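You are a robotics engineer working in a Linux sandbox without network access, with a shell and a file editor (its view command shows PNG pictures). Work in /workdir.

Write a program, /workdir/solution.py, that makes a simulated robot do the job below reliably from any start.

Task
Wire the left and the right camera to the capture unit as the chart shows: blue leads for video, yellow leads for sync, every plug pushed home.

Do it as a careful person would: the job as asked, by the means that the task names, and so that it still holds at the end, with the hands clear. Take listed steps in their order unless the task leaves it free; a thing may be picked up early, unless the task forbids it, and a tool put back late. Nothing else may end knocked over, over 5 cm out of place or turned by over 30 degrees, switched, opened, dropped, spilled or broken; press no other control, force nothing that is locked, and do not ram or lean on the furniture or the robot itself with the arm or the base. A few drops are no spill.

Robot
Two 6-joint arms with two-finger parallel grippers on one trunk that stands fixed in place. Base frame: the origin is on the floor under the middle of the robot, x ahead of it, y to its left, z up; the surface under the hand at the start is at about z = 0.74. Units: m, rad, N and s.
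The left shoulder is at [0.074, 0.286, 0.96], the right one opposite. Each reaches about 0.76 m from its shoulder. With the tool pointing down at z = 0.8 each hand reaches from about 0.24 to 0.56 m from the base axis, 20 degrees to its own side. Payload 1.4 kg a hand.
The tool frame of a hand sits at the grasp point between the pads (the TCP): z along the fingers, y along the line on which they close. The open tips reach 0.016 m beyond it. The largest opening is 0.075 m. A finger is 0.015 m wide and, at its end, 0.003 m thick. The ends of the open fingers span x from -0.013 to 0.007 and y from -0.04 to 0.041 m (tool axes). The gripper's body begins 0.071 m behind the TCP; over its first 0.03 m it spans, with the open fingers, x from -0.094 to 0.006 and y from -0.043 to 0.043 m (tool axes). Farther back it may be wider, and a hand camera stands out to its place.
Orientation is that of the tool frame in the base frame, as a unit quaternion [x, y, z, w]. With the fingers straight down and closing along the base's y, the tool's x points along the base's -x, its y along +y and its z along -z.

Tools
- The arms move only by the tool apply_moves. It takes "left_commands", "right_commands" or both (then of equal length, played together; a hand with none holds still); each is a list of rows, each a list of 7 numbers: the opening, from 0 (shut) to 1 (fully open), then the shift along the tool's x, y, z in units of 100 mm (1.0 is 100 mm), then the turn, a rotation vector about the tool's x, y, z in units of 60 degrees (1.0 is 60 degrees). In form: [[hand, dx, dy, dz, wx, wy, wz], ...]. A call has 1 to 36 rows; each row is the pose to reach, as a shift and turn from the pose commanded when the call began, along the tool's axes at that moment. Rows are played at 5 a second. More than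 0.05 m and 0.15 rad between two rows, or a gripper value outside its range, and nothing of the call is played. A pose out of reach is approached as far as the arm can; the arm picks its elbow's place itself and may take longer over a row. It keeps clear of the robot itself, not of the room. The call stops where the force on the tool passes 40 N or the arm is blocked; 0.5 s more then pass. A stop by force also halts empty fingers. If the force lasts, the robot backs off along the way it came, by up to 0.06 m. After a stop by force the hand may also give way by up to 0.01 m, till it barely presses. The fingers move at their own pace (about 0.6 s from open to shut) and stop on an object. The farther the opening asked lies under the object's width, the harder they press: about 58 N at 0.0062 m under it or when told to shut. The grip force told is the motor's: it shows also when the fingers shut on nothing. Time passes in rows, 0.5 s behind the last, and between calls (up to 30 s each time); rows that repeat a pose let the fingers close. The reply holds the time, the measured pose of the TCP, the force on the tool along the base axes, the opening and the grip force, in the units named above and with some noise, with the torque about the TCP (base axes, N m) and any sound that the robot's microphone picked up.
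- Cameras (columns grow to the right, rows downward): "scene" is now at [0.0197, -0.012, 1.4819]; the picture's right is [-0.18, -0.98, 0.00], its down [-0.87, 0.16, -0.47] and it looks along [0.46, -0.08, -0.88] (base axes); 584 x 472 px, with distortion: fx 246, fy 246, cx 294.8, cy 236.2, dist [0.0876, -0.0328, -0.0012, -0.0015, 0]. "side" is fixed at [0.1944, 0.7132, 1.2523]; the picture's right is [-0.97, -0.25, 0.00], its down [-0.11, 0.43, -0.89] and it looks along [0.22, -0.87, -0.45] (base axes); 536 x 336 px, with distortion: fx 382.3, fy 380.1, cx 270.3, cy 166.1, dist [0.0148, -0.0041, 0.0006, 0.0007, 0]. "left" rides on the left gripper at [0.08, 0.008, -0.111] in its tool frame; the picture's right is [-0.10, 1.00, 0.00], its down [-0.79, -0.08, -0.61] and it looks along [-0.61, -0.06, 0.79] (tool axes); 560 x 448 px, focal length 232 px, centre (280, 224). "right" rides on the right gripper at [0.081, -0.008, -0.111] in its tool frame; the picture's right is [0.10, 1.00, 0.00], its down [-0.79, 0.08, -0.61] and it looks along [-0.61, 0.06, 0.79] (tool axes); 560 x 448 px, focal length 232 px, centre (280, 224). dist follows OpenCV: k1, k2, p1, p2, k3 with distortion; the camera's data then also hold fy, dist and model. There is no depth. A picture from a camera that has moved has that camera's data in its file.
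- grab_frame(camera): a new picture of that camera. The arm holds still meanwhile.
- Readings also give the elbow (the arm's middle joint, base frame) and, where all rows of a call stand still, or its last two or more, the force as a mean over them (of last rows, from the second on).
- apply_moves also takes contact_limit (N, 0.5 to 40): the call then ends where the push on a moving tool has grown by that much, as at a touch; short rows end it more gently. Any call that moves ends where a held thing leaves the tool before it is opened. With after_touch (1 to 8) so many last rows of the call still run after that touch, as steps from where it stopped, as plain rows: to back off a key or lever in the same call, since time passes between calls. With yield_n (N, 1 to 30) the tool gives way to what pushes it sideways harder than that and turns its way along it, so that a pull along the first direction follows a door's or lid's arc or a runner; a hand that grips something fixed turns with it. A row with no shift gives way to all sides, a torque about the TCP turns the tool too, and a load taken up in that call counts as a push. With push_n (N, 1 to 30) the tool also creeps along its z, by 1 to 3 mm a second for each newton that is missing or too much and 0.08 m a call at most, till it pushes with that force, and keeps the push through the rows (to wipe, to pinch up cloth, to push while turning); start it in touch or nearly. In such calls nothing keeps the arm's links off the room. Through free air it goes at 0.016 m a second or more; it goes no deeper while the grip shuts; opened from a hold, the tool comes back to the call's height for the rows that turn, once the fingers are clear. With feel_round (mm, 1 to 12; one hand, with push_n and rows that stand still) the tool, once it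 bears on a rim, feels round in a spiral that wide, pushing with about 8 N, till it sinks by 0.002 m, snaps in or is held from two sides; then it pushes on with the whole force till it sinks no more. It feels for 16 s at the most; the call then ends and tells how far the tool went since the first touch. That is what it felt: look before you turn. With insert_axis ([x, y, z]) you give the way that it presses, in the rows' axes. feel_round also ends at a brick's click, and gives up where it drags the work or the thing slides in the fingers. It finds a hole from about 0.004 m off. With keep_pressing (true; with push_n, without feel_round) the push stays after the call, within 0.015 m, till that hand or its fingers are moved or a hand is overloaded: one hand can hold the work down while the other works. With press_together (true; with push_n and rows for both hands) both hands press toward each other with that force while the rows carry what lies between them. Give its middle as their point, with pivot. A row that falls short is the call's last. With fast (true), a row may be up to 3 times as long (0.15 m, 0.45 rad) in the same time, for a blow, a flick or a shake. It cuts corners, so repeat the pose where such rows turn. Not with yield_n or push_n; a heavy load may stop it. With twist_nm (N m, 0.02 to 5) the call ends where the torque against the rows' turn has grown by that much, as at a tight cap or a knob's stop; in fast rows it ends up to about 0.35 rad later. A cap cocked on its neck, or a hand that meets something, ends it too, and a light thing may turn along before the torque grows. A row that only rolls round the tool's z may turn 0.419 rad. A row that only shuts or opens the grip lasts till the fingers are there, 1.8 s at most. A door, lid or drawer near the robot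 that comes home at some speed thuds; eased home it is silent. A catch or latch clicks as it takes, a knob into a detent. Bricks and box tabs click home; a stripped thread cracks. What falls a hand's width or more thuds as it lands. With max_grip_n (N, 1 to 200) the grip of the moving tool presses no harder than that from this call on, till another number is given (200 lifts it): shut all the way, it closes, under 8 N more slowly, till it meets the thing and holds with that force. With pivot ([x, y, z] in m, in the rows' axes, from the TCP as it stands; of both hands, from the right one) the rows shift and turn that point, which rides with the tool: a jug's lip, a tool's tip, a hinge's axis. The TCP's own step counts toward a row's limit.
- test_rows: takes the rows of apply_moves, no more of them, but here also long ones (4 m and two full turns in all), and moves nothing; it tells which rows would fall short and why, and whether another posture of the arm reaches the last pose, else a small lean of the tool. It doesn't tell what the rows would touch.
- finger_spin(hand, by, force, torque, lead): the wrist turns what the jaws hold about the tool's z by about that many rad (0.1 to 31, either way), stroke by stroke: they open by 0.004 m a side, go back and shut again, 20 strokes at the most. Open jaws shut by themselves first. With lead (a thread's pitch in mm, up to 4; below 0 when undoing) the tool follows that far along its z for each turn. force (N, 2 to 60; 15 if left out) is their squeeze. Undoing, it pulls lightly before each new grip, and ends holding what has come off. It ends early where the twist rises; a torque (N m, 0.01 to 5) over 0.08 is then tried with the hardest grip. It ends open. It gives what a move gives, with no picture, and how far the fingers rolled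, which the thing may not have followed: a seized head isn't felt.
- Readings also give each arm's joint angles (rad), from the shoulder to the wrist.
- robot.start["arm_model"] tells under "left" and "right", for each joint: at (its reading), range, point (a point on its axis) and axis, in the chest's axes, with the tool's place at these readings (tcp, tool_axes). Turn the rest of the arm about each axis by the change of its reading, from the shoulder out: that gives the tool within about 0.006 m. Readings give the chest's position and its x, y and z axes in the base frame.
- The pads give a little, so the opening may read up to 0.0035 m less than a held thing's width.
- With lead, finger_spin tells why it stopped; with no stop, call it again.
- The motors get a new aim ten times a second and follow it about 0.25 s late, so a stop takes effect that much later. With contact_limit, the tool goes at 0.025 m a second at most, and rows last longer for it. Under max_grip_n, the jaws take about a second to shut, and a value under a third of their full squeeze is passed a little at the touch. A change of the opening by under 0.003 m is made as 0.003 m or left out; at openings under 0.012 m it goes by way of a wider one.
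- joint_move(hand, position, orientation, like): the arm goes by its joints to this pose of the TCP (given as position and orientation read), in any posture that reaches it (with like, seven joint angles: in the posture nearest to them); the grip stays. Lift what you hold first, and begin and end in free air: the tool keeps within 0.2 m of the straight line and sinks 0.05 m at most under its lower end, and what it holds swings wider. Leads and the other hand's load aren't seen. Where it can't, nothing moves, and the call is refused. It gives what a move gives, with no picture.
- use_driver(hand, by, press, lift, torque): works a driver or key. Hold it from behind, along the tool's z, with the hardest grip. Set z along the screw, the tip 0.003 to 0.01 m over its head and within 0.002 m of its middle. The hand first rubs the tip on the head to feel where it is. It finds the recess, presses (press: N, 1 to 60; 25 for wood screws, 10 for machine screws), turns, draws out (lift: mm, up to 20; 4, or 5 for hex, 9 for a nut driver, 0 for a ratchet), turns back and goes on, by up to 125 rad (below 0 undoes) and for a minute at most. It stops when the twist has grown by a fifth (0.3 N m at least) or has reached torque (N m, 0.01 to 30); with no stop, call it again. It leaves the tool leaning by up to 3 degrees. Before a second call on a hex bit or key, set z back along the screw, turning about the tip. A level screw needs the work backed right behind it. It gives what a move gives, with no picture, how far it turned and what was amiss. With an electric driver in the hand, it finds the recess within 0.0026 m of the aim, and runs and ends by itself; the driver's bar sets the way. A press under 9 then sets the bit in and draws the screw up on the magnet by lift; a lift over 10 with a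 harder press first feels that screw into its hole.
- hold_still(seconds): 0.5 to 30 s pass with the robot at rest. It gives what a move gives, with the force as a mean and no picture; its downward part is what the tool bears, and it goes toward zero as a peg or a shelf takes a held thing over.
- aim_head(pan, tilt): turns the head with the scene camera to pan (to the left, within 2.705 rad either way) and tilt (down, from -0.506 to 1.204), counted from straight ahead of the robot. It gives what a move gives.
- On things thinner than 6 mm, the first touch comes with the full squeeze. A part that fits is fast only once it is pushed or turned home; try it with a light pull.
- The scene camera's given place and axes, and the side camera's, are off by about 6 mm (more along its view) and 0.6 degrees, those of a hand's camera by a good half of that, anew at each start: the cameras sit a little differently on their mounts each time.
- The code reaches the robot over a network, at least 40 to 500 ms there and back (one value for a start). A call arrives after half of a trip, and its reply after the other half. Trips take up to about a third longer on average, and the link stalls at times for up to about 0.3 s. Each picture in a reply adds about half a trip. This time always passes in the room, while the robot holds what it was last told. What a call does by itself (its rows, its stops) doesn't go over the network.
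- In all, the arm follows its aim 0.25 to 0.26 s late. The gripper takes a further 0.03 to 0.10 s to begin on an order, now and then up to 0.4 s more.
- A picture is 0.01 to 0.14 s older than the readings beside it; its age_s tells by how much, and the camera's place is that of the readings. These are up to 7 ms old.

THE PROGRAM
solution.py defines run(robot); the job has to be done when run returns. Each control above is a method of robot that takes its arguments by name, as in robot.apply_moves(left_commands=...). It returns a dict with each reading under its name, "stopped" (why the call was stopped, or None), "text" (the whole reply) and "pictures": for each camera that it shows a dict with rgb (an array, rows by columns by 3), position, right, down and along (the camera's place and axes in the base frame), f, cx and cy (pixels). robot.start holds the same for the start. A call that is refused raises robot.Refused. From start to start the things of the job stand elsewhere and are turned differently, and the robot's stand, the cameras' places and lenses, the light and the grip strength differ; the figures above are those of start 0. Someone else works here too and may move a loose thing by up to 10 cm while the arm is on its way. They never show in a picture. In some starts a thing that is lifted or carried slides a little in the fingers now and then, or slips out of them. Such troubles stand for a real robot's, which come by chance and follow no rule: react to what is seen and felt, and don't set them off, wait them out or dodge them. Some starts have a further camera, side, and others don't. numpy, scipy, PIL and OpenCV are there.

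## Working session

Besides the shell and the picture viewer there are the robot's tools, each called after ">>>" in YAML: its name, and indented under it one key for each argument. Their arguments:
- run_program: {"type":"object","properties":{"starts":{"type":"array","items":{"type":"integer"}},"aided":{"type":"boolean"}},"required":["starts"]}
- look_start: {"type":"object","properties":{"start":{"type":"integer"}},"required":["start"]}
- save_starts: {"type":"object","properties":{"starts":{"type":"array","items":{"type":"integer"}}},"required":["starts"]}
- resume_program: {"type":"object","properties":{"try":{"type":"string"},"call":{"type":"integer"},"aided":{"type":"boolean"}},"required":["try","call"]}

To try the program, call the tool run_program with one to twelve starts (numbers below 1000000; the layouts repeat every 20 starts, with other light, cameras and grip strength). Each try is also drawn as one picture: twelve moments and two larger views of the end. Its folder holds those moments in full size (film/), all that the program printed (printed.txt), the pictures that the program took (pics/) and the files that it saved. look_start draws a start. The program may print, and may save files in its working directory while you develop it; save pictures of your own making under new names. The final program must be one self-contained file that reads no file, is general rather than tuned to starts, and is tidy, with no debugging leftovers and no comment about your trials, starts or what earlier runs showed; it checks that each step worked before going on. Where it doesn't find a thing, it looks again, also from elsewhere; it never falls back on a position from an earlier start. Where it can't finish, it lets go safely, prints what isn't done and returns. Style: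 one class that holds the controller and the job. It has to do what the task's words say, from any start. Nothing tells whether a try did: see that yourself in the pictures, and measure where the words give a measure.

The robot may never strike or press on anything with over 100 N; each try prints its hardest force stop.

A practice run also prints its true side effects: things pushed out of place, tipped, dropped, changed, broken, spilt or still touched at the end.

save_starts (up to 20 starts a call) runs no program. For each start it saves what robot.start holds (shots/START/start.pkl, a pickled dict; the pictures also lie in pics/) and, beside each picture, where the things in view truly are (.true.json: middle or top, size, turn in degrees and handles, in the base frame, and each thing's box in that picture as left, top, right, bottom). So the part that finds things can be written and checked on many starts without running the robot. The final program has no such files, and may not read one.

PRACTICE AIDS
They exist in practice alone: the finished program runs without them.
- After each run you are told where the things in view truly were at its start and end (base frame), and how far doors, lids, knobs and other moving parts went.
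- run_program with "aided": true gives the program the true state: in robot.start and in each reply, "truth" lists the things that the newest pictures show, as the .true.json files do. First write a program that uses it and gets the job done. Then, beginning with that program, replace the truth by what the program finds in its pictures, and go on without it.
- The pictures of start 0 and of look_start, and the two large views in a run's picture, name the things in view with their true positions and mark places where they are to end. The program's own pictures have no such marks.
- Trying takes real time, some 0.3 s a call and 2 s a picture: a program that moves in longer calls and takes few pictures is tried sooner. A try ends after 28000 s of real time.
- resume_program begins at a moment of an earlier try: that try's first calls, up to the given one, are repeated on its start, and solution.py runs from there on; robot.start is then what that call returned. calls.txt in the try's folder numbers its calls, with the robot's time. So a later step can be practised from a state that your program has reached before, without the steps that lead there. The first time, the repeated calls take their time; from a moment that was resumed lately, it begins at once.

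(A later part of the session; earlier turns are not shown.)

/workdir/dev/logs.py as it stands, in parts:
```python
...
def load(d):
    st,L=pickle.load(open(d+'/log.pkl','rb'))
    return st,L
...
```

View /workdir/view/a.png

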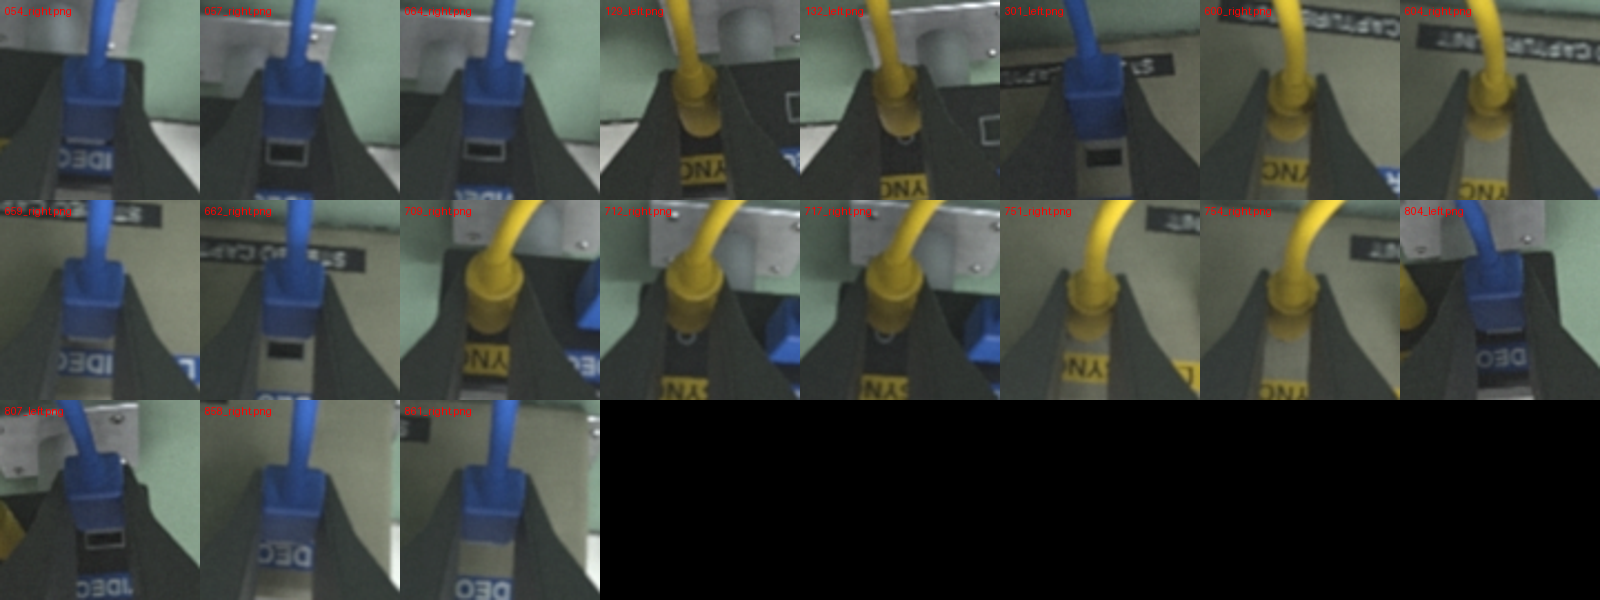

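```bash
cd /workdir && md5sum solution.py dev/final_candidate_d.py && wc -l solution.py && ls runs | tail -15 && cat build.sh
```

```text
544e3ab746f173e8cc580b1644a6ab6e  solution.py
544e3ab746f173e8cc580b1644a6ab6e  dev/final_candidate_d.py
1583 solution.py
041_start4017
041_start4018
041_start4019
043_start4019
044_start4019
045_start5010
045_start5011
045_start5012
045_start5013
045_start5014
045_start5015
045_start5016
045_start5017
045_start5018
045_start5019
#!/bin/bash
cd /workdir
cat src/p[1-8]_*.py > dev/lib.py
if [ -n "$1" ]; then cat dev/lib.py dev/hooks.py dev/$1.py > solution.py
else cat src/p[1-9]_*.py | grep -v 'self\.trace(' > solution.py; fi
python -c "import ast;ast.parse(open('solution.py').read())"
```

```bash
cd /workdir && cat runs/045_start5011/printed.txt | head -60; grep -n "def sight_plug" -A75 src/p7*.py
```

```text
Setback: the fingers did not close on the plug as they should
Setback: the plug has slid in the fingers
Setback: the plug has slid in the fingers
Setback: the plug has slid in the fingers
Setback: the plug has slid in the fingers
Setback: the plug has slid in the fingers
Setback: the plug has slid in the fingers
Setback: the plug has slid in the fingers
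Setback: the plug has slid in the fingers
Setback: the fingers did not close on the plug as they should
Setback: the plug has slid in the fingers
173:    def sight_plug(self, socket, doubt=0.0002):
174-        """See how the plug sits in the fingers; doubt is how unsure that is along the plug."""
175-        arm, kind, view = self.grip.arm, self.grip.kind, self.sight_sockets()
176-        view.hidden[:] = 0
177-        held, swing = (squared_hold(self.grip.held), 0.3) if kind == VIDEO else (self.grip.held, 1)
178-        guesses = [true_tool(arm) @ held @ twist([-0.012, 0, up, 0, pitch, 0]) @ frame(X * 0.012)
179-                   for up, pitch in product((0, -0.004, 0.004), (0, -0.2, 0.2, -0.45, 0.45))]
180-        fit = fit_plug(view, kind, guesses, [doubt, 0.0005, 0.0015], [1, 4, swing], [5, 3, 2, 2], trust=1.5)
181-        self.grip.held = inverse(true_tool(arm)) @ fit.pose @ OUTLINE_OFFSET[kind]
182-        slid = untwist(inverse(USUAL_HOLD) @ self.grip.held)
183-        room = self.hand_room(self.hand_at(socket, NOSE_LENGTH), arm.width)
184-        self.trace('held', fit.hits, fit.share, slid, np.array([room]))
185-        if fit.score < 0.08 or slid[0] > 0.014 or abs(slid[4]) > 0.3 or room < 0.001:
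186-            raise Setback("the plug has slid in the fingers")
187-
188-    def feel_face(self, socket):
189-        """Touch the face above the socket with the plug's tip: that tells how far from the camera the plug is."""
190-        arm = self.grip.arm
191-        self.sight_plug(socket, 0.001)
192-        for depth in (0.008, 0.016):
193-            self.creep(arm, self.hand_at(socket, depth, (0, 0.013)), 0.004)
194-            self.trace('feel', depth, np.array([self.tip_depth(socket)]), arm.force / 1000)
195-            if self.tip_depth(socket) < depth - 0.004:
196-                view = self.sight_sockets()
197-                plug = true_tool(arm) @ self.grip.held
198-                sight = plug[:3, 3] - view.pose[:3, 3]
199-                self.trace('face', np.array([self.tip_depth(socket)]))
200-                plug = shifted(plug, -sight * self.tip_depth(socket) / (sight @ self.rig[:3, 0]))
201-                self.grip.held = inverse(true_tool(arm)) @ plug
202-                return
203-
204-    def enter(self, socket, aside):
205-        """One stroke at a socket; tells whether the tip has gone in."""
206-        arm = self.grip.arm
207-        self.glide(arm, self.hand_at(socket, -0.03, aside))
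208-        self.creep(arm, self.hand_at(socket, -0.012, aside), 0.004, learn=True)
209-        self.sight_plug(socket)
210-        self.snapped = False
211-        self.creep(arm, self.hand_at(socket, 0.004, aside), 0.002)
212-        self.trace('stroke', aside, untwist(inverse(self.socket_pose(socket)) @ true_tool(arm) @ self.grip.held @ frame(X * NOSE_LENGTH)))
213-        self.push(socket, 0.008, 8)
214-        return self.tip_depth(socket) > 0.0022
215-
216-    def push_home(self, socket):
217-        """Push a plug whose tip has gone in; tells whether it was heard to snap home."""
218-        for force, dip, swing in PUSHES:
219-            self.push(socket, NOSE_LENGTH, force, dip, swing)
220-            if self.snapped or self.tip_depth(socket) < 0.0055:
221-                break
222-        return self.snapped
223-
224-    def pull_out(self, socket):
225-        for force, dip, swing in PULLS:
226-            self.push(socket, 0.003, -force, dip, swing)
227-            if self.tip_depth(socket) < 0.002:
228-                return
229-        self.release(self.grip.arm, self.grip.opening)
230-        raise Setback(f"a plug sticks in {socket_name(socket)}")
231-
232-    def plug_in(self, grip, socket):
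233-        """Take a plug from the table, find its socket's opening and push the plug till it snaps home."""
234-        arm = grip.arm
235-        grip.held = self.grasp_plug(grip)
236-        self.travel(arm, self.hand_at(socket, -0.04, (0, 0.013)))
237-        try:
238-            for attempt, aside in enumerate(SEARCH):
239-                if attempt in (0, 2, 5):
240-                    if attempt:
241-                        self.glide(arm, self.hand_at(socket, -0.03, (0, 0.013)))
242-                    self.feel_face(socket)
243-                if self.enter(socket, aside):
244-                    if self.push_home(socket):
245-                        self.tried = []
246-                        return self.release(arm, 0.027)
247-                    self.pull_out(socket)
248-            raise Setback(f"the plug does not go into {socket_name(socket)}")
```

```bash
cd /workdir && ./build.sh x_job && cat dev/hooks.py dev/x_job.py | head -150
```

```text
import pickle, time
np.set_printoptions(precision=4, suppress=True, linewidth=200)


class Logged:
    def __init__(s, robot):
        s.r, s.start, s.Refused, s.log = robot, robot.start, robot.Refused, []

    def __getattr__(s, name):
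        def call(**kw):
            try:
                reply = getattr(s.r, name)(**kw)
            except s.r.Refused as e:
                s.log.append((name, kw, {'refused': str(e)}))
                raise
            keep = dict(reply)
            if keep.get('pictures'):
                keep['pictures'] = {k: {**p, 'rgb': cv2.imencode('.png', np.asarray(p['rgb']))[1]} for k, p in keep['pictures'].items()}
            s.log.append((name, kw, keep))
            return reply
        return call

    def save(s):
        pickle.dump((dict(s.start), s.log), open('log.pkl', 'wb'))


def draw_survey(w, tints, name):
    im = np.ascontiguousarray(np.clip(np.dstack([tints[VIDEO] * 255, tints[SYNC] * 220 + tints[VIDEO] * 110, tints[SYNC] * 255]) * 0.7, 0, 255).astype(np.uint8))
    mp = lambda p: tuple(((p[:2] - MAP_CORNER) / MAP_STEP).round().astype(int)[::-1].tolist())
    for b in RIG_BOXES:
        cv2.polylines(im, [cv2.convexHull(np.array([mp(p) for p in carry(w.rig, box_corners(b))]))], True, (255, 255, 255), 1)
    for i, L in enumerate(w.leads):
        col = [(0, 0, 255), (0, 255, 0), (255, 0, 255), (255, 255, 255)][i]
        cv2.polylines(im, [np.array([mp(p) for p in L.path])], False, col, 1)
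        for e in L.ends:
            P = e.pose
            cv2.arrowedLine(im, mp(P[:3, 3] - P[:3, 0] * .028), mp(P[:3, 3] + P[:3, 0] * .013), col if e.doubt is not None else (128, 128, 128), 1, tipLength=.3)
    cv2.imwrite(name, im[::-1, ::-1][20:265, 40:580])


_table_map = table_map
def table_map(views, height):
    out = _table_map(views, height)
    if len(views) > 1:
        Dev.tints, Dev.views = out, views
    return out


class Dev(Wiring):
    n = 0

    def trace(self, *a):
        print(len(self.robot.log), *[(x * 1000).round(1) if isinstance(x, np.ndarray) else round(x, 4) if isinstance(x, float) else x for x in a], file=self.out, flush=True)

    def look(self, arm):
        v = Wiring.look(self, arm); v.call = len(self.robot.log) - 1
        return v

    def survey(self, shift):
        Wiring.survey(self, shift)
        self.states.append(dict(call=len(self.robot.log), rig=self.rig, seated=set(self.depths), depths=dict(self.depths), leads=self.leads, tried=[Record(**{**vars(g), 'arm': Record(hand=g.arm.hand), 'lead': None}) for g in self.tried], arms=copy.deepcopy(self.arms),
                                views=[(v.call, v.pose, np.packbits(v.hidden > 0)) for v in Dev.views]))
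        draw_survey(self, Dev.tints, 'map%02d.png' % self.n)
        self.trace('SURVEY', self.n, ' | '.join('%d c%.0f by%.0f %s' % (L.kind, L.cost - sum(e.doubt for e in L.ends if e.socket), L.lead_by, ''.join('S' if e.socket else 'H' if e.doubt is None else 'p' for e in L.ends)) for L in self.leads), np.array(list(self.depths.values())))
        self.n += 1


import copy


def run(robot):
    robot = Logged(robot)
    w = Dev(robot); w.out = open('trace.txt', 'w'); w.states = []
    try:
        w.work()
    finally:
        robot.save(); w.out.close(); pickle.dump(w.states, open('states.pkl', 'wb'))
        print('seated', len(w.depths), 'surveys', w.n)
```

>>> run_program:
  starts: [5011]
  aided: true

```text
start 5011: the program ran to its end; ended at 1027 s after 436 calls; force stops 0; side effects: none; picture: runs/046_start5011/film.png
truly, at the start (base frame, m): video lead middle [0.233, -0.178, 0.743]; video plug middle [0.223, 0.07, 0.747], turned 2.0 degrees; video plug middle [0.244, -0.426, 0.747], turned -178.0 degrees; sync lead middle [0.393, -0.031, 0.743]; sync plug middle [0.418, 0.228, 0.747], turned 1.0 degrees; sync plug middle [0.369, -0.292, 0.747], turned 175.0 degrees; video lead middle [0.426, -0.183, 0.743]; video plug middle [0.477, 0.059, 0.747], turned -8.0 degrees; video plug middle [0.362, -0.421, 0.747], turned 169.0 degrees; sync lead middle [0.391, -0.036, 0.745]; sync plug middle [0.357, 0.222, 0.747], turned 3.0 degrees; sync plug middle [0.438, -0.293, 0.748], turned -171.0 degrees
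truly, at the end (base frame, m): video lead middle [0.35, 0.066, 0.768]; video plug middle [0.473, 0.148, 0.8], turned -90.0 degrees; video plug middle [0.472, -0.032, 0.795], turned -90.0 degrees; sync lead middle [0.355, -0.02, 0.767]; sync plug middle [0.473, 0.112, 0.8], turned -90.0 degrees; sync plug middle [0.473, -0.136, 0.795], turned -90.0 degrees; video lead middle [0.358, -0.212, 0.767]; video plug middle [0.472, -0.084, 0.795], turned -90.0 degrees; video plug middle [0.472, -0.332, 0.8], turned -90.0 degrees; sync lead middle [0.358, -0.247, 0.768]; sync plug middle [0.473, -0.188, 0.795], turned -90.0 degrees; sync plug middle [0.473, -0.368, 0.8], turned -90.0 degrees
Setback: the fingers did not close on the plug as they should
seated 8 surveys 15
```

```bash
cd /workdir && cp dev/final_candidate_d.py solution.py && ls runs/045_start5011 runs/045_start5011/pics | head -30; wc -l runs/045_start5011/calls.txt; sed -n 1,12p runs/045_start5011/calls.txt | cut -c1-250; grep "held\|SETBACK" runs/046_start5011/trace.txt
```

```text
runs/045_start5011:
calls.txt
film
film.png
pics
printed.txt
solution.py

runs/045_start5011/pics:
000_left.json
000_left.png
000_right.json
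000_right.png
000_scene.json
000_scene.png
000_side.json
000_side.png
005_left.json
005_left.png
007_right.json
007_right.png
010_left.json
010_left.png
012_left.json
012_left.png
015_left.json
015_left.png
019_right.json
019_right.png
021_right.json
814 runs/045_start5011/calls.txt
1 0.8 s joint_move
2 1.6 s joint_move
3 5.4 s apply_moves
4 5.5 s grab_frame
5 8.5 s apply_moves
6 8.6 s grab_frame
7 12.1 s apply_moves
8 12.2 s grab_frame
9 15.9 s apply_moves
10 16.0 s grab_frame
11 20.1 s apply_moves
12 20.2 s grab_frame
39 held 57 0.9048 [ 1.3  0.2 -1.8 -6.8 -7.7  2.3] [8.6]
44 held 47 0.7344 [ 0.   0.  -1.2 -7.1 -5.7  1.5] [7.3]
49 held 52 0.8125 [ 0.1  0.1 -1.2 -1.9 -6.8  1.5] [7.3]
78 SETBACK the fingers did not close on the plug as they should
101 held 31 0.7045 [  1.4   0.1  -1.   -0.4  74.3 -20.7] [10.8]
106 held 31 0.7045 [  5.1  -0.2  -2.1  -1.1  52.6 -23.1] [13.9]
156 held 58 0.9355 [  4.4   0.1  -2.8  -0.3 -27.3  -1.4] [10.5]
161 held 48 0.7869 [  1.    0.   -1.7 -12.9  14.4  -0.4] [8.6]
166 held 44 0.7213 [ 1.1 -0.  -1.7 -8.3 12.4 -0.2] [8.6]
216 held 41 0.8367 [-2.4 -0.2 -1.1  0.3 50.3 -1.9] [6.3]
221 held 41 0.8367 [ 1.1 -0.1 -2.2  1.2 15.8  0.6] [8.7]
245 held 42 0.8235 [-2.6 -0.1 -1.3  0.8 19.8 -4.2] [5.5]
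250 held 45 0.8824 [ 0.   0.  -2.   1.6 -6.  -6.2] [7.5]
326 held 43 0.86 [ 1.5  0.1 -1.7  0.9  0.4  6.1] [8.5]
331 held 44 0.88 [ 2.   0.  -1.9  1.4 -4.4  3.7] [8.9]
336 held 42 0.84 [ 2.   0.  -1.8  1.3 -6.1  4.6] [8.8]
381 held 38 0.6441 [-0.   0.3 -0.2  8.6 14.9 -1.6] [7.6]
386 held 41 0.6833 [ 1.6 -0.  -0.4 -9.5 -8.9 -5.6] [8.4]
414 held 46 0.7797 [ 3.3 -0.3 -2.4  1.2  1.2 -9.1] [10.3]
420 held 46 0.7667 [ 1.3  0.1 -1.5  6.5  8.5 -2.7] [8.7]
```

```bash
cd /workdir && cat src/p7*.py | sed -n 1,172p; sed -n 248,300p src/p7*.py
```

```text
    # ------------------------------------------------------------ taking and leaving the leads

    def hover(self, grip):
        """Bring the hand over its grip, with the other arm out of the way, and look."""
        for arm in self.arms.values():
            if arm is not grip.arm:
                self.park(arm)
        self.grip, grip.arm.opening = grip, grip.opening / FULL_OPENING
        self.travel(grip.arm, shifted(grip.pose, HOVER + Z * 0.01))
        self.creep(grip.arm, shifted(grip.pose, Z * 0.022), 0.004, learn=True)
        return self.look(grip.arm)

    def touch_down(self, arm, pose):
        """Lower the fingertips till something stops them; tells how far above the pose that was."""
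        for depth in (0.003, 0.006, 0.009):
            self.creep(arm, shifted(pose, -Z * depth), 0.003)
            low = (carry(true_tool(arm), FINGER_TIP) - carry(pose, FINGER_TIP))[2]
            self.trace('touch', depth, pose_gap(pose, true_tool(arm)), arm.force / 1000)
            if low + depth > 0.0025 or arm.force[2] > 9:
                break
        if arm.force[2] > 9:
            self.play(arm, [(arm.q + arm.aim) / 2])
        arm.trim = arm.trim @ inverse(true_camera(arm)) @ shifted(true_camera(arm), -Z * min(low, 0.004))
        return low

    def landing(self, grip, plug):
        """The hand's pose on a plug as it is now seen. To plug it in, the hand dips as the plug's nose does."""
        spot, dip = plug_spot(plug) @ frame(X * 0.013 * plug[2, 0]), np.degrees(np.arcsin(-plug[2, 0]))
        for less in (dip, dip / 2, 0) if grip.direct and dip > 7 else (0,):
            pose = grip_pose(spot, np.subtract(grip.style, (0, less, 0)), grip.opening)
            if self.reaches(grip.arm, pose, -0.003) and (not less or self.hand_room(pose, grip.opening) > 0.004):
                return pose
        return frame(pose[:3, 3], grip.pose[:3, :3])

    def land_on_plug(self, grip):
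        """Set the open fingers down astride a plug on the table; gives the plug's pose."""
        arm, kind, view = grip.arm, grip.kind, self.hover(grip)
        fit = fit_lying_plug(view, kind, grip.end.pose, 0.005, [8, 5, 3, 2])
        self.trace('hover', fit.hits, fit.share, untwist(inverse(grip.end.pose) @ fit.pose))
        if fit.hits < 18 or fit.share < 0.5:
            raise Setback(f"a {KIND_NAME[kind]} plug is no longer where it was seen")
        plug, bias = fit.pose, np.zeros(3)
        for _ in range(3):
            grip.pose = self.landing(grip, plug)
            low = self.touch_down(arm, shifted(grip.pose, bias))
            # The table's true height tells where along the line of sight the plug lies.
            sight, rise = plug[:3, 3] - view.pose[:3, 3], min(low, 0.004)
            plug = shifted(plug, sight * (TABLE + PLUG_HEIGHT + rise - plug[2, 3]) / sight[2] - Z * rise)
            view = self.look(arm)
            fit = fit_lying_plug(view, kind, plug, 0.003, [6, 4, 3, 2])
            plug = fit.pose
            miss = (carry(true_tool(arm), FINGER_TIP) - carry(self.landing(grip, plug), FINGER_TIP)) * [1, 1, 0]
            along, aside, _ = miss @ plug_spot(plug)[:3, :3]
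            self.trace('down', fit.hits, fit.share, np.array([along, aside, low]))
            if fit.hits < 10 or fit.share < 0.4:
                raise Setback(f"a {KIND_NAME[kind]} plug is not between the fingers")
            if abs(aside) < 0.0055 and (-0.005 < along < 0.0035 and low < 0.0055 if grip.direct
                                        else abs(along) < 0.007 and low < 0.009):
                return plug
            bias -= 0.5 * miss
            self.glide(arm, shifted(grip.pose, HOVER))
        raise Setback("the fingers do not land beside the plug")

    def turn_over(self, grip):
        """The held plug lay on its side: set it down with the hand rolled, this way and that in turn."""
        sense = (-1) ** sum(other.direct and other.socket == grip.socket for other in self.tried)
        for tilt in (50 * sense, -50 * sense):
            style = (grip.style[0], LEAN, tilt)
            spots = self.better_spots(grip.lead, grip.end, [grip.arm], style, straightness=0)
            if spots:
                pose = grip_pose(spots[0], style, grip.opening)
                self.travel(grip.arm, shifted(pose, HOVER))
                grip.pose = pose
                self.creep(grip.arm, shifted(pose, Z * 0.001), 0.004)
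                self.trace('turned', tilt, spots[0][:3, 3], np.degrees(heading(spots[0])).round())
                return

    def grasp_plug(self, grip):
        """Take hold of a plug on the table; gives its pose in the tool's frame."""
        arm, plug = grip.arm, self.land_on_plug(grip)
        plug = inverse(true_tool(arm)) @ plug
        for _ in range(3):
            self.set_opening(arm, 0)
            self.trace('shut', arm.width)
            if grip.direct and grip.kind == VIDEO and abs(arm.width - EDGEWISE_WIDTH) < 0.001:
                self.turn_over(grip)
                raise Setback("a video plug lay on its side")
            spare = arm.width - GRIPPED_WIDTH[grip.kind]
            if (-0.0012 if grip.direct else -0.004) < spare < 0.0012:
                return squared_hold(plug)
            self.set_opening(arm, grip.opening)
            if spare > 0 and not grip.direct:       # another cable is caught too: grip above it
                self.creep(arm, shifted(true_tool(arm), Z * 0.005), 0.002)
        raise Setback("the fingers did not close on the plug as they should")

    def grasp_cable(self, grip):
        kind, view = grip.kind, self.hover(grip)
        asides = np.arange(-0.008, 0.0081, 0.001)
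        stripe = patch(-0.012, 0.012, 0, 0.002) + Z * CABLE_RADIUS
        uv = pixels(view, carry(grip.spot, stripe + np.outer(asides, Y)[:, None]))
        seen = in_sight(view, uv)
        cover = (sample(view.colours[kind], uv) * seen).sum(1) / np.maximum(seen.sum(1), 15)
        self.trace('cable', cover.max(), asides[cover.argmax()])
        if cover.max() < 0.5:
            raise Setback(f"a {KIND_NAME[kind]} cable is no longer where it was seen")
        grip.pose = shifted(grip.pose, grip.spot[:3, 1] * asides[cover > 0.9 * cover.max()].mean())
        if self.touch_down(grip.arm, grip.pose) > 0.007:
            raise Setback("the fingers came down on something")
        self.set_opening(grip.arm, 0)
        self.trace('shut', grip.arm.width)
        if not 0.0015 < grip.arm.width < 0.0065:
            raise Setback("the fingers did not close on the cable")

    def release(self, arm, opening):
        """Open the fingers where they are, and rise."""
        self.play(arm, [arm.q])
        self.set_opening(arm, opening)
        self.glide(arm, shifted(true_tool(arm), Z * 0.04))

    def shift(self, grip, goal):
        """Carry a plug or a cable low over the table to this pose of the hand, and leave it there."""
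        arm = grip.arm
        if grip.index:
            self.grasp_cable(grip)
        else:
            self.grasp_plug(grip)
        goal = shifted(goal, Z * np.clip(pose_gap(grip.pose, true_tool(arm))[2], 0, 0.008))
        self.glide(arm, shifted(grip.pose, Z * 0.022))
        self.glide(arm, shifted(goal, Z * 0.022))
        self.creep(arm, shifted(goal, Z * 0.001), 0.006)
        self.release(arm, grip.opening)

    def let_go(self):
        """After a setback: lay what is held back on the table, and bring the hand up."""
        grip, self.grip = self.grip, None
        if grip is None:
            return
        arm = grip.arm
        with suppress(Setback, self.robot.Refused):
            if arm.opening == 0 and arm.width > 0.0015 and true_tool(arm)[2, 3] > grip.pose[2, 3] + 0.012:
                self.travel(arm, shifted(grip.pose, HOVER))
                self.creep(arm, shifted(grip.pose, Z * 0.003), 0.006)
        with suppress(Setback, self.robot.Refused):
            self.release(arm, grip.opening)

    # ------------------------------------------------------------ plugging in

    def hand_at(self, socket, depth, aside=(0, 0)):
        """The hand's pose that has the held plug's tip so deep in a socket."""
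        return self.socket_pose(socket) @ frame([depth - NOSE_LENGTH, *aside]) @ inverse(self.grip.held)

    def tip_depth(self, socket):
        return carry(inverse(self.socket_pose(socket)) @ true_tool(self.grip.arm) @ self.grip.held, X * NOSE_LENGTH)[0]

    def push(self, socket, depth, force, dip=0, swing=0):
        """Push or pull the held plug toward a depth. A push acts a little low, which keeps the plug level."""
        mouth = self.socket_pose(socket)
        rocked = mouth @ frame(0, rotation(np.radians([0, dip, swing]))) @ inverse(mouth) @ self.hand_at(socket, depth)
        self.press(self.grip.arm, rocked, mouth[:3, 3] - Z * np.clip(0.0003 * force, 0, 0.006), force * mouth[:3, 0])
        self.trace('push', force, untwist(inverse(mouth) @ true_tool(self.grip.arm) @ self.grip.held @ frame(X * NOSE_LENGTH)), self.snapped)

    def sight_sockets(self):
        """With a plug in the hand: check that it is still there, and take the hand's place from the rig."""
        arm = self.grip.arm
        view = self.look(arm)
        if abs(arm.width - GRIPPED_WIDTH[self.grip.kind]) > 0.002:
            raise Setback("the plug has slipped from the fingers")
        if not self.sight_rig(arm, view):
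            raise Setback("the sockets are not in sight")
        return view

            raise Setback(f"the plug does not go into {socket_name(socket)}")
        except Setback:
            if arm.opening == 0:
                self.glide(arm, shifted(true_tool(arm), -0.03 * self.rig[:3, 0]))
            raise

    def grasp_seated(self, socket):
        """Take hold of the plug in a socket; gives the grip."""
        arm = self.arms_for(socket)[0]
        pose = self.socket_pose(socket) @ frame(-X * self.depths[socket]) @ inverse(USUAL_HOLD)
        grip = Record(arm=arm, kind=socket[2], pose=pose, opening=0.027, held=USUAL_HOLD)
        self.sight_rig(arm, self.hover(grip))
        self.creep(arm, pose, 0.003)
        self.set_opening(arm, 0)
        if abs(arm.width - GRIPPED_WIDTH[socket[2]]) > 0.002:
            raise Setback(f"the fingers did not close on the plug in {socket_name(socket)}")
        return grip

    def press_again(self, socket):
        self.pressed.append(socket)
        grip = self.grasp_seated(socket)
        self.push(socket, NOSE_LENGTH, 20)
        self.release(grip.arm, grip.opening)

    def unplug(self, socket):
        """Draw a plug out of its socket and lay it on the table before it."""
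        grip = self.grasp_seated(socket)
        self.pull_out(socket)
        self.glide(grip.arm, self.hand_at(socket, -0.04))
        grip.pose = grip_pose(plug_spot(self.socket_pose(socket) @ frame(-X * 0.07)))
        self.glide(grip.arm, shifted(grip.pose, HOVER))
        self.creep(grip.arm, shifted(grip.pose, Z * 0.002), 0.006)
        self.release(grip.arm, grip.opening)
```

```bash
cd /workdir && grep -v "s apply_moves$\|s grab_frame$" runs/045_start5011/calls.txt | head -20; cat runs/045_start5011/pics/005_left.json | head -c 700; echo; python - <<'E'
import json,glob,os
import numpy as np
for f in sorted(glob.glob('runs/045_start5011/pics/*.json')):
    d=json.load(open(f))
    n=os.path.basename(f)[:-5]
    if 'scene' in n or 'side' in n: continue
    p=np.array(d['position'])
    if p[2]<0.93: print(n,p.round(3),np.round(d['along'],2))
E
```

```text
1 0.8 s joint_move
2 1.6 s joint_move
450 1066.2 s joint_move
451 1067.0 s joint_move
{"position": [0.2181, 0.3094, 1.1007], "right": [0.091, 0.9959, -0.0059], "down": [0.7867, -0.0682, 0.6135], "along": [0.6106, -0.0605, -0.7896], "f": 231.8, "cx": 280.0, "cy": 224.0, "age_s": 0.12}
012_left [0.286 0.243 0.901] [ 0.91 -0.31 -0.28]
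021_right [ 0.291 -0.244  0.902] [ 0.88  0.35 -0.31]
042_right [ 0.375 -0.281  0.818] [-0.1  -0.96 -0.28]
046_right [ 0.372 -0.281  0.8  ] [-0.08 -0.96 -0.28]
051_right [ 0.274 -0.34   0.861] [ 0.95  0.07 -0.3 ]
054_right [ 0.322 -0.344  0.87 ] [ 0.94  0.07 -0.34]
057_right [ 0.308 -0.344  0.857] [ 0.94  0.08 -0.34]
064_right [ 0.31  -0.343  0.859] [ 0.94  0.09 -0.34]
086_right [ 0.436 -0.056  0.886] [ 0.27  0.7  -0.66]
089_right [ 0.433 -0.052  0.869] [ 0.29  0.69 -0.66]
092_right [ 0.429 -0.059  0.867] [ 0.3   0.67 -0.68]
117_left [0.384 0.086 0.824] [ 0.24  0.93 -0.29]
119_left [0.379 0.087 0.799] [ 0.28  0.92 -0.27]
123_left [0.376 0.084 0.802] [ 0.28  0.92 -0.29]
127_left [0.269 0.116 0.854] [ 0.97 -0.05 -0.22]
129_left [0.31  0.114 0.857] [ 0.97 -0.05 -0.24]
132_left [0.296 0.113 0.847] [ 0.98 -0.05 -0.21]
153_right [ 0.348 -0.16   0.824] [ 0.57  0.76 -0.31]
177_right [ 0.348 -0.164  0.824] [ 0.39  0.87 -0.3 ]
179_right [ 0.348 -0.165  0.803] [ 0.39  0.87 -0.31]
182_right [ 0.274 -0.097  0.857] [ 0.95  0.08 -0.29]
203_left [ 0.305 -0.127  0.829] [ 0.76  0.58 -0.29]
205_left [ 0.307 -0.129  0.805] [ 0.75  0.6  -0.29]
208_left [ 0.313 -0.125  0.804] [ 0.74  0.61 -0.29]
212_left [ 0.292 -0.086  0.898] [ 0.86 -0.07 -0.51]
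232_right [ 0.308 -0.124  0.823] [ 0.71  0.63 -0.3 ]
235_right [ 0.309 -0.126  0.804] [ 0.7   0.64 -0.31]
238_right [ 0.316 -0.122  0.804] [ 0.69  0.66 -0.31]
259_right [ 0.294 -0.085  0.824] [ 0.78  0.56 -0.3 ]
261_right [ 0.298 -0.09   0.804] [ 0.74  0.6  -0.3 ]
264_right [ 0.284 -0.096  0.878] [ 0.89  0.09 -0.44]
267_right [ 0.336 -0.096  0.886] [ 0.87  0.1  -0.49]
270_right [ 0.32  -0.095  0.87 ] [ 0.89  0.08 -0.45]
290_left [ 0.284 -0.087  0.824] [ 0.82  0.5  -0.28]
292_left [ 0.286 -0.089  0.805] [ 0.8   0.52 -0.29]
295_left [ 0.277 -0.084  0.88 ] [ 0.91 -0.07 -0.41]
298_left [ 0.331 -0.082  0.89 ] [ 0.89 -0.08 -0.46]
301_left [ 0.315 -0.082  0.873] [ 0.9  -0.07 -0.43]
321_right [ 0.304 -0.087  0.824] [ 0.72  0.63 -0.3 ]
323_right [ 0.311 -0.089  0.804] [ 0.69  0.66 -0.3 ]
343_left [ 0.295 -0.071  0.823] [ 0.76  0.58 -0.29]
345_left [ 0.309 -0.075  0.804] [ 0.7   0.65 -0.29]
348_left [ 0.313 -0.069  0.804] [ 0.69  0.66 -0.29]
351_left [ 0.291 -0.084  0.894] [ 0.86 -0.07 -0.5 ]
371_right [ 0.315 -0.077  0.825] [ 0.65  0.7  -0.3 ]
373_right [ 0.327 -0.077  0.803] [ 0.57  0.76 -0.29]
376_right [ 0.284 -0.094  0.878] [ 0.9   0.09 -0.44]
395_left [ 0.303 -0.083  0.822] [ 0.69  0.66 -0.29]
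397_left [ 0.309 -0.076  0.804] [ 0.68  0.67 -0.29]
417_left [ 0.302 -0.07   0.821] [ 0.62  0.73 -0.29]
419_left [ 0.316 -0.07   0.804] [ 0.55  0.78 -0.3 ]
422_left [ 0.323 -0.064  0.804] [ 0.52  0.8  -0.3 ]
425_left [ 0.292 -0.085  0.894] [ 0.87 -0.07 -0.49]
444_left [ 0.303 -0.071  0.822] [ 0.62  0.73 -0.29]
447_left [ 0.311 -0.068  0.804] [ 0.57  0.77 -0.3 ]
466_left [ 0.323 -0.07   0.822] [ 0.63  0.73 -0.29]
469_left [ 0.328 -0.066  0.804] [ 0.59  0.75 -0.3 ]
472_left [ 0.342 -0.067  0.805] [ 0.55  0.78 -0.3 ]
475_left [ 0.292 -0.085  0.89 ] [ 0.87 -0.07 -0.49]
494_right [ 0.291 -0.152  0.817] [ 0.39 -0.88 -0.29]
497_right [ 0.284 -0.159  0.8  ] [ 0.44 -0.85 -0.28]
500_right [ 0.28  -0.147  0.8  ] [ 0.42 -0.86 -0.28]
525_left [ 0.333 -0.082  0.823] [ 0.54  0.78 -0.3 ]
527_left [ 0.336 -0.075  0.804] [ 0.53  0.79 -0.3 ]
547_right [ 0.288 -0.175  0.818] [ 0.48 -0.83 -0.29]
549_right [ 0.294 -0.17   0.798] [ 0.46 -0.85 -0.26]
568_right [ 0.333 -0.162  0.82 ] [ 0.56 -0.78 -0.28]
570_right [ 0.327 -0.163  0.799] [ 0.6  -0.75 -0.28]
590_right [ 0.326 -0.158  0.82 ] [ 0.71 -0.65 -0.28]
592_right [ 0.325 -0.153  0.799] [ 0.68 -0.68 -0.28]
595_right [ 0.323 -0.149  0.8  ] [ 0.68 -0.68 -0.28]
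598_right [ 0.27  -0.148  0.848] [ 0.97  0.07 -0.25]
600_right [ 0.314 -0.15   0.852] [ 0.96  0.08 -0.27]
604_right [ 0.299 -0.148  0.841] [ 0.97  0.08 -0.24]
622_left [ 0.299 -0.068  0.822] [ 0.69  0.66 -0.29]
624_left [ 0.306 -0.068  0.805] [ 0.66  0.69 -0.3 ]
627_left [ 0.279 -0.085  0.882] [ 0.9  -0.07 -0.42]
630_left [ 0.333 -0.082  0.894] [ 0.88 -0.08 -0.47]
634_left [ 0.319 -0.082  0.877] [ 0.89 -0.08 -0.44]
652_right [ 0.334 -0.077  0.825] [ 0.48  0.82 -0.3 ]
654_right [ 0.333 -0.074  0.803] [ 0.49  0.82 -0.29]
657_right [ 0.275 -0.095  0.858] [ 0.95  0.08 -0.3 ]
659_right [ 0.323 -0.095  0.867] [ 0.94  0.09 -0.34]
662_right [ 0.308 -0.096  0.854] [ 0.94  0.08 -0.32]
681_right [ 0.357 -0.134  0.818] [ 0.37 -0.88 -0.28]
702_right [ 0.343 -0.244  0.817] [ 0.29 -0.91 -0.28]
704_right [ 0.348 -0.24   0.798] [ 0.26 -0.93 -0.27]
707_right [ 0.266 -0.38   0.834] [ 0.99  0.08 -0.13]
709_right [ 0.324 -0.381  0.864] [ 0.95  0.08 -0.31]
712_right [ 0.311 -0.381  0.853] [ 0.95  0.09 -0.3 ]
717_right [ 0.31  -0.379  0.853] [ 0.95  0.08 -0.3 ]
737_right [ 0.347 -0.052  0.827] [-0.29  0.91 -0.3 ]
739_right [ 0.337 -0.028  0.832] [-0.24  0.84 -0.49]
742_right [ 0.335 -0.045  0.827] [-0.22  0.86 -0.46]
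745_right [ 0.336 -0.052  0.805] [-0.22  0.93 -0.3 ]
749_right [ 0.27  -0.199  0.846] [ 0.97  0.08 -0.22]
751_right [ 0.317 -0.197  0.857] [ 0.95  0.09 -0.29]
754_right [ 0.305 -0.199  0.846] [ 0.96  0.08 -0.27]
774_right [ 0.26  -0.071  0.823] [-0.24  0.93 -0.28]
777_right [ 0.254 -0.067  0.805] [-0.19  0.94 -0.29]
796_left [ 0.235 -0.009  0.82 ] [ 0.54  0.79 -0.3 ]
799_left [ 0.239 -0.007  0.804] [ 0.52  0.8  -0.3 ]
802_left [0.274 0.151 0.868] [ 0.96 -0.05 -0.29]
804_left [0.32  0.152 0.865] [ 0.96 -0.07 -0.28]
807_left [0.306 0.15  0.853] [ 0.97 -0.05 -0.25]
827_right [ 0.238 -0.127  0.867] [ 0.01 -0.76 -0.65]
830_right [ 0.237 -0.127  0.849] [ 0.01 -0.76 -0.65]
849_right [ 0.292 -0.119  0.82 ] [ 0.48 -0.83 -0.28]
853_right [ 0.29  -0.13   0.816] [ 0.49 -0.78 -0.4 ]
856_right [ 0.276 -0.043  0.85 ] [ 0.96  0.08 -0.25]
858_right [ 0.321 -0.044  0.859] [ 0.96  0.09 -0.27]
861_right [ 0.308 -0.043  0.845] [ 0.97  0.08 -0.25]
```

View /workdir/runs/045_start5011/film.png

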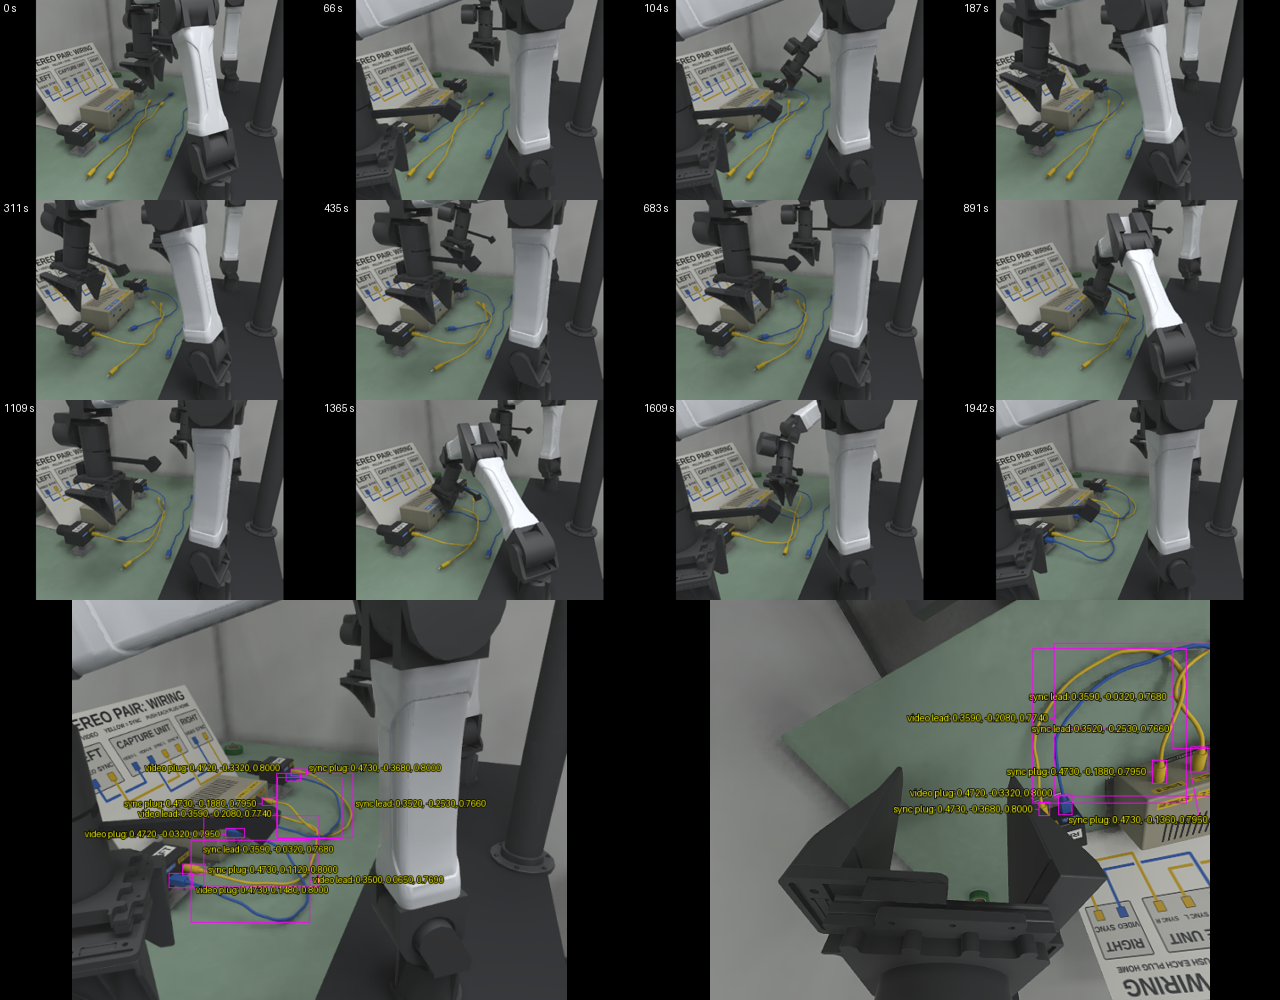

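```bash
cd /workdir && python - <<'E'
import cv2, numpy as np
names='177_right 179_right 182_right 203_left 208_left 212_left 261_right 264_right 270_right 292_left 295_left 301_left 351_left 373_right 376_right 475_left 627_left 634_left 654_right 657_right'.split()
tiles=[]
for n in names:
    im=cv2.imread(f'runs/045_start5011/pics/{n}.png')[130:330,170:400]
    im=cv2.resize(im,None,fx=1.35,fy=1.35,interpolation=cv2.INTER_CUBIC)
    cv2.putText(im,n,(3,14),0,.5,(0,0,255),1)
    tiles.append(im)
cv2.imwrite('view/a.png',np.vstack([np.hstack(tiles[i:i+5]) for i in range(0,20,5)]))
E
```

```text
(no output)
```

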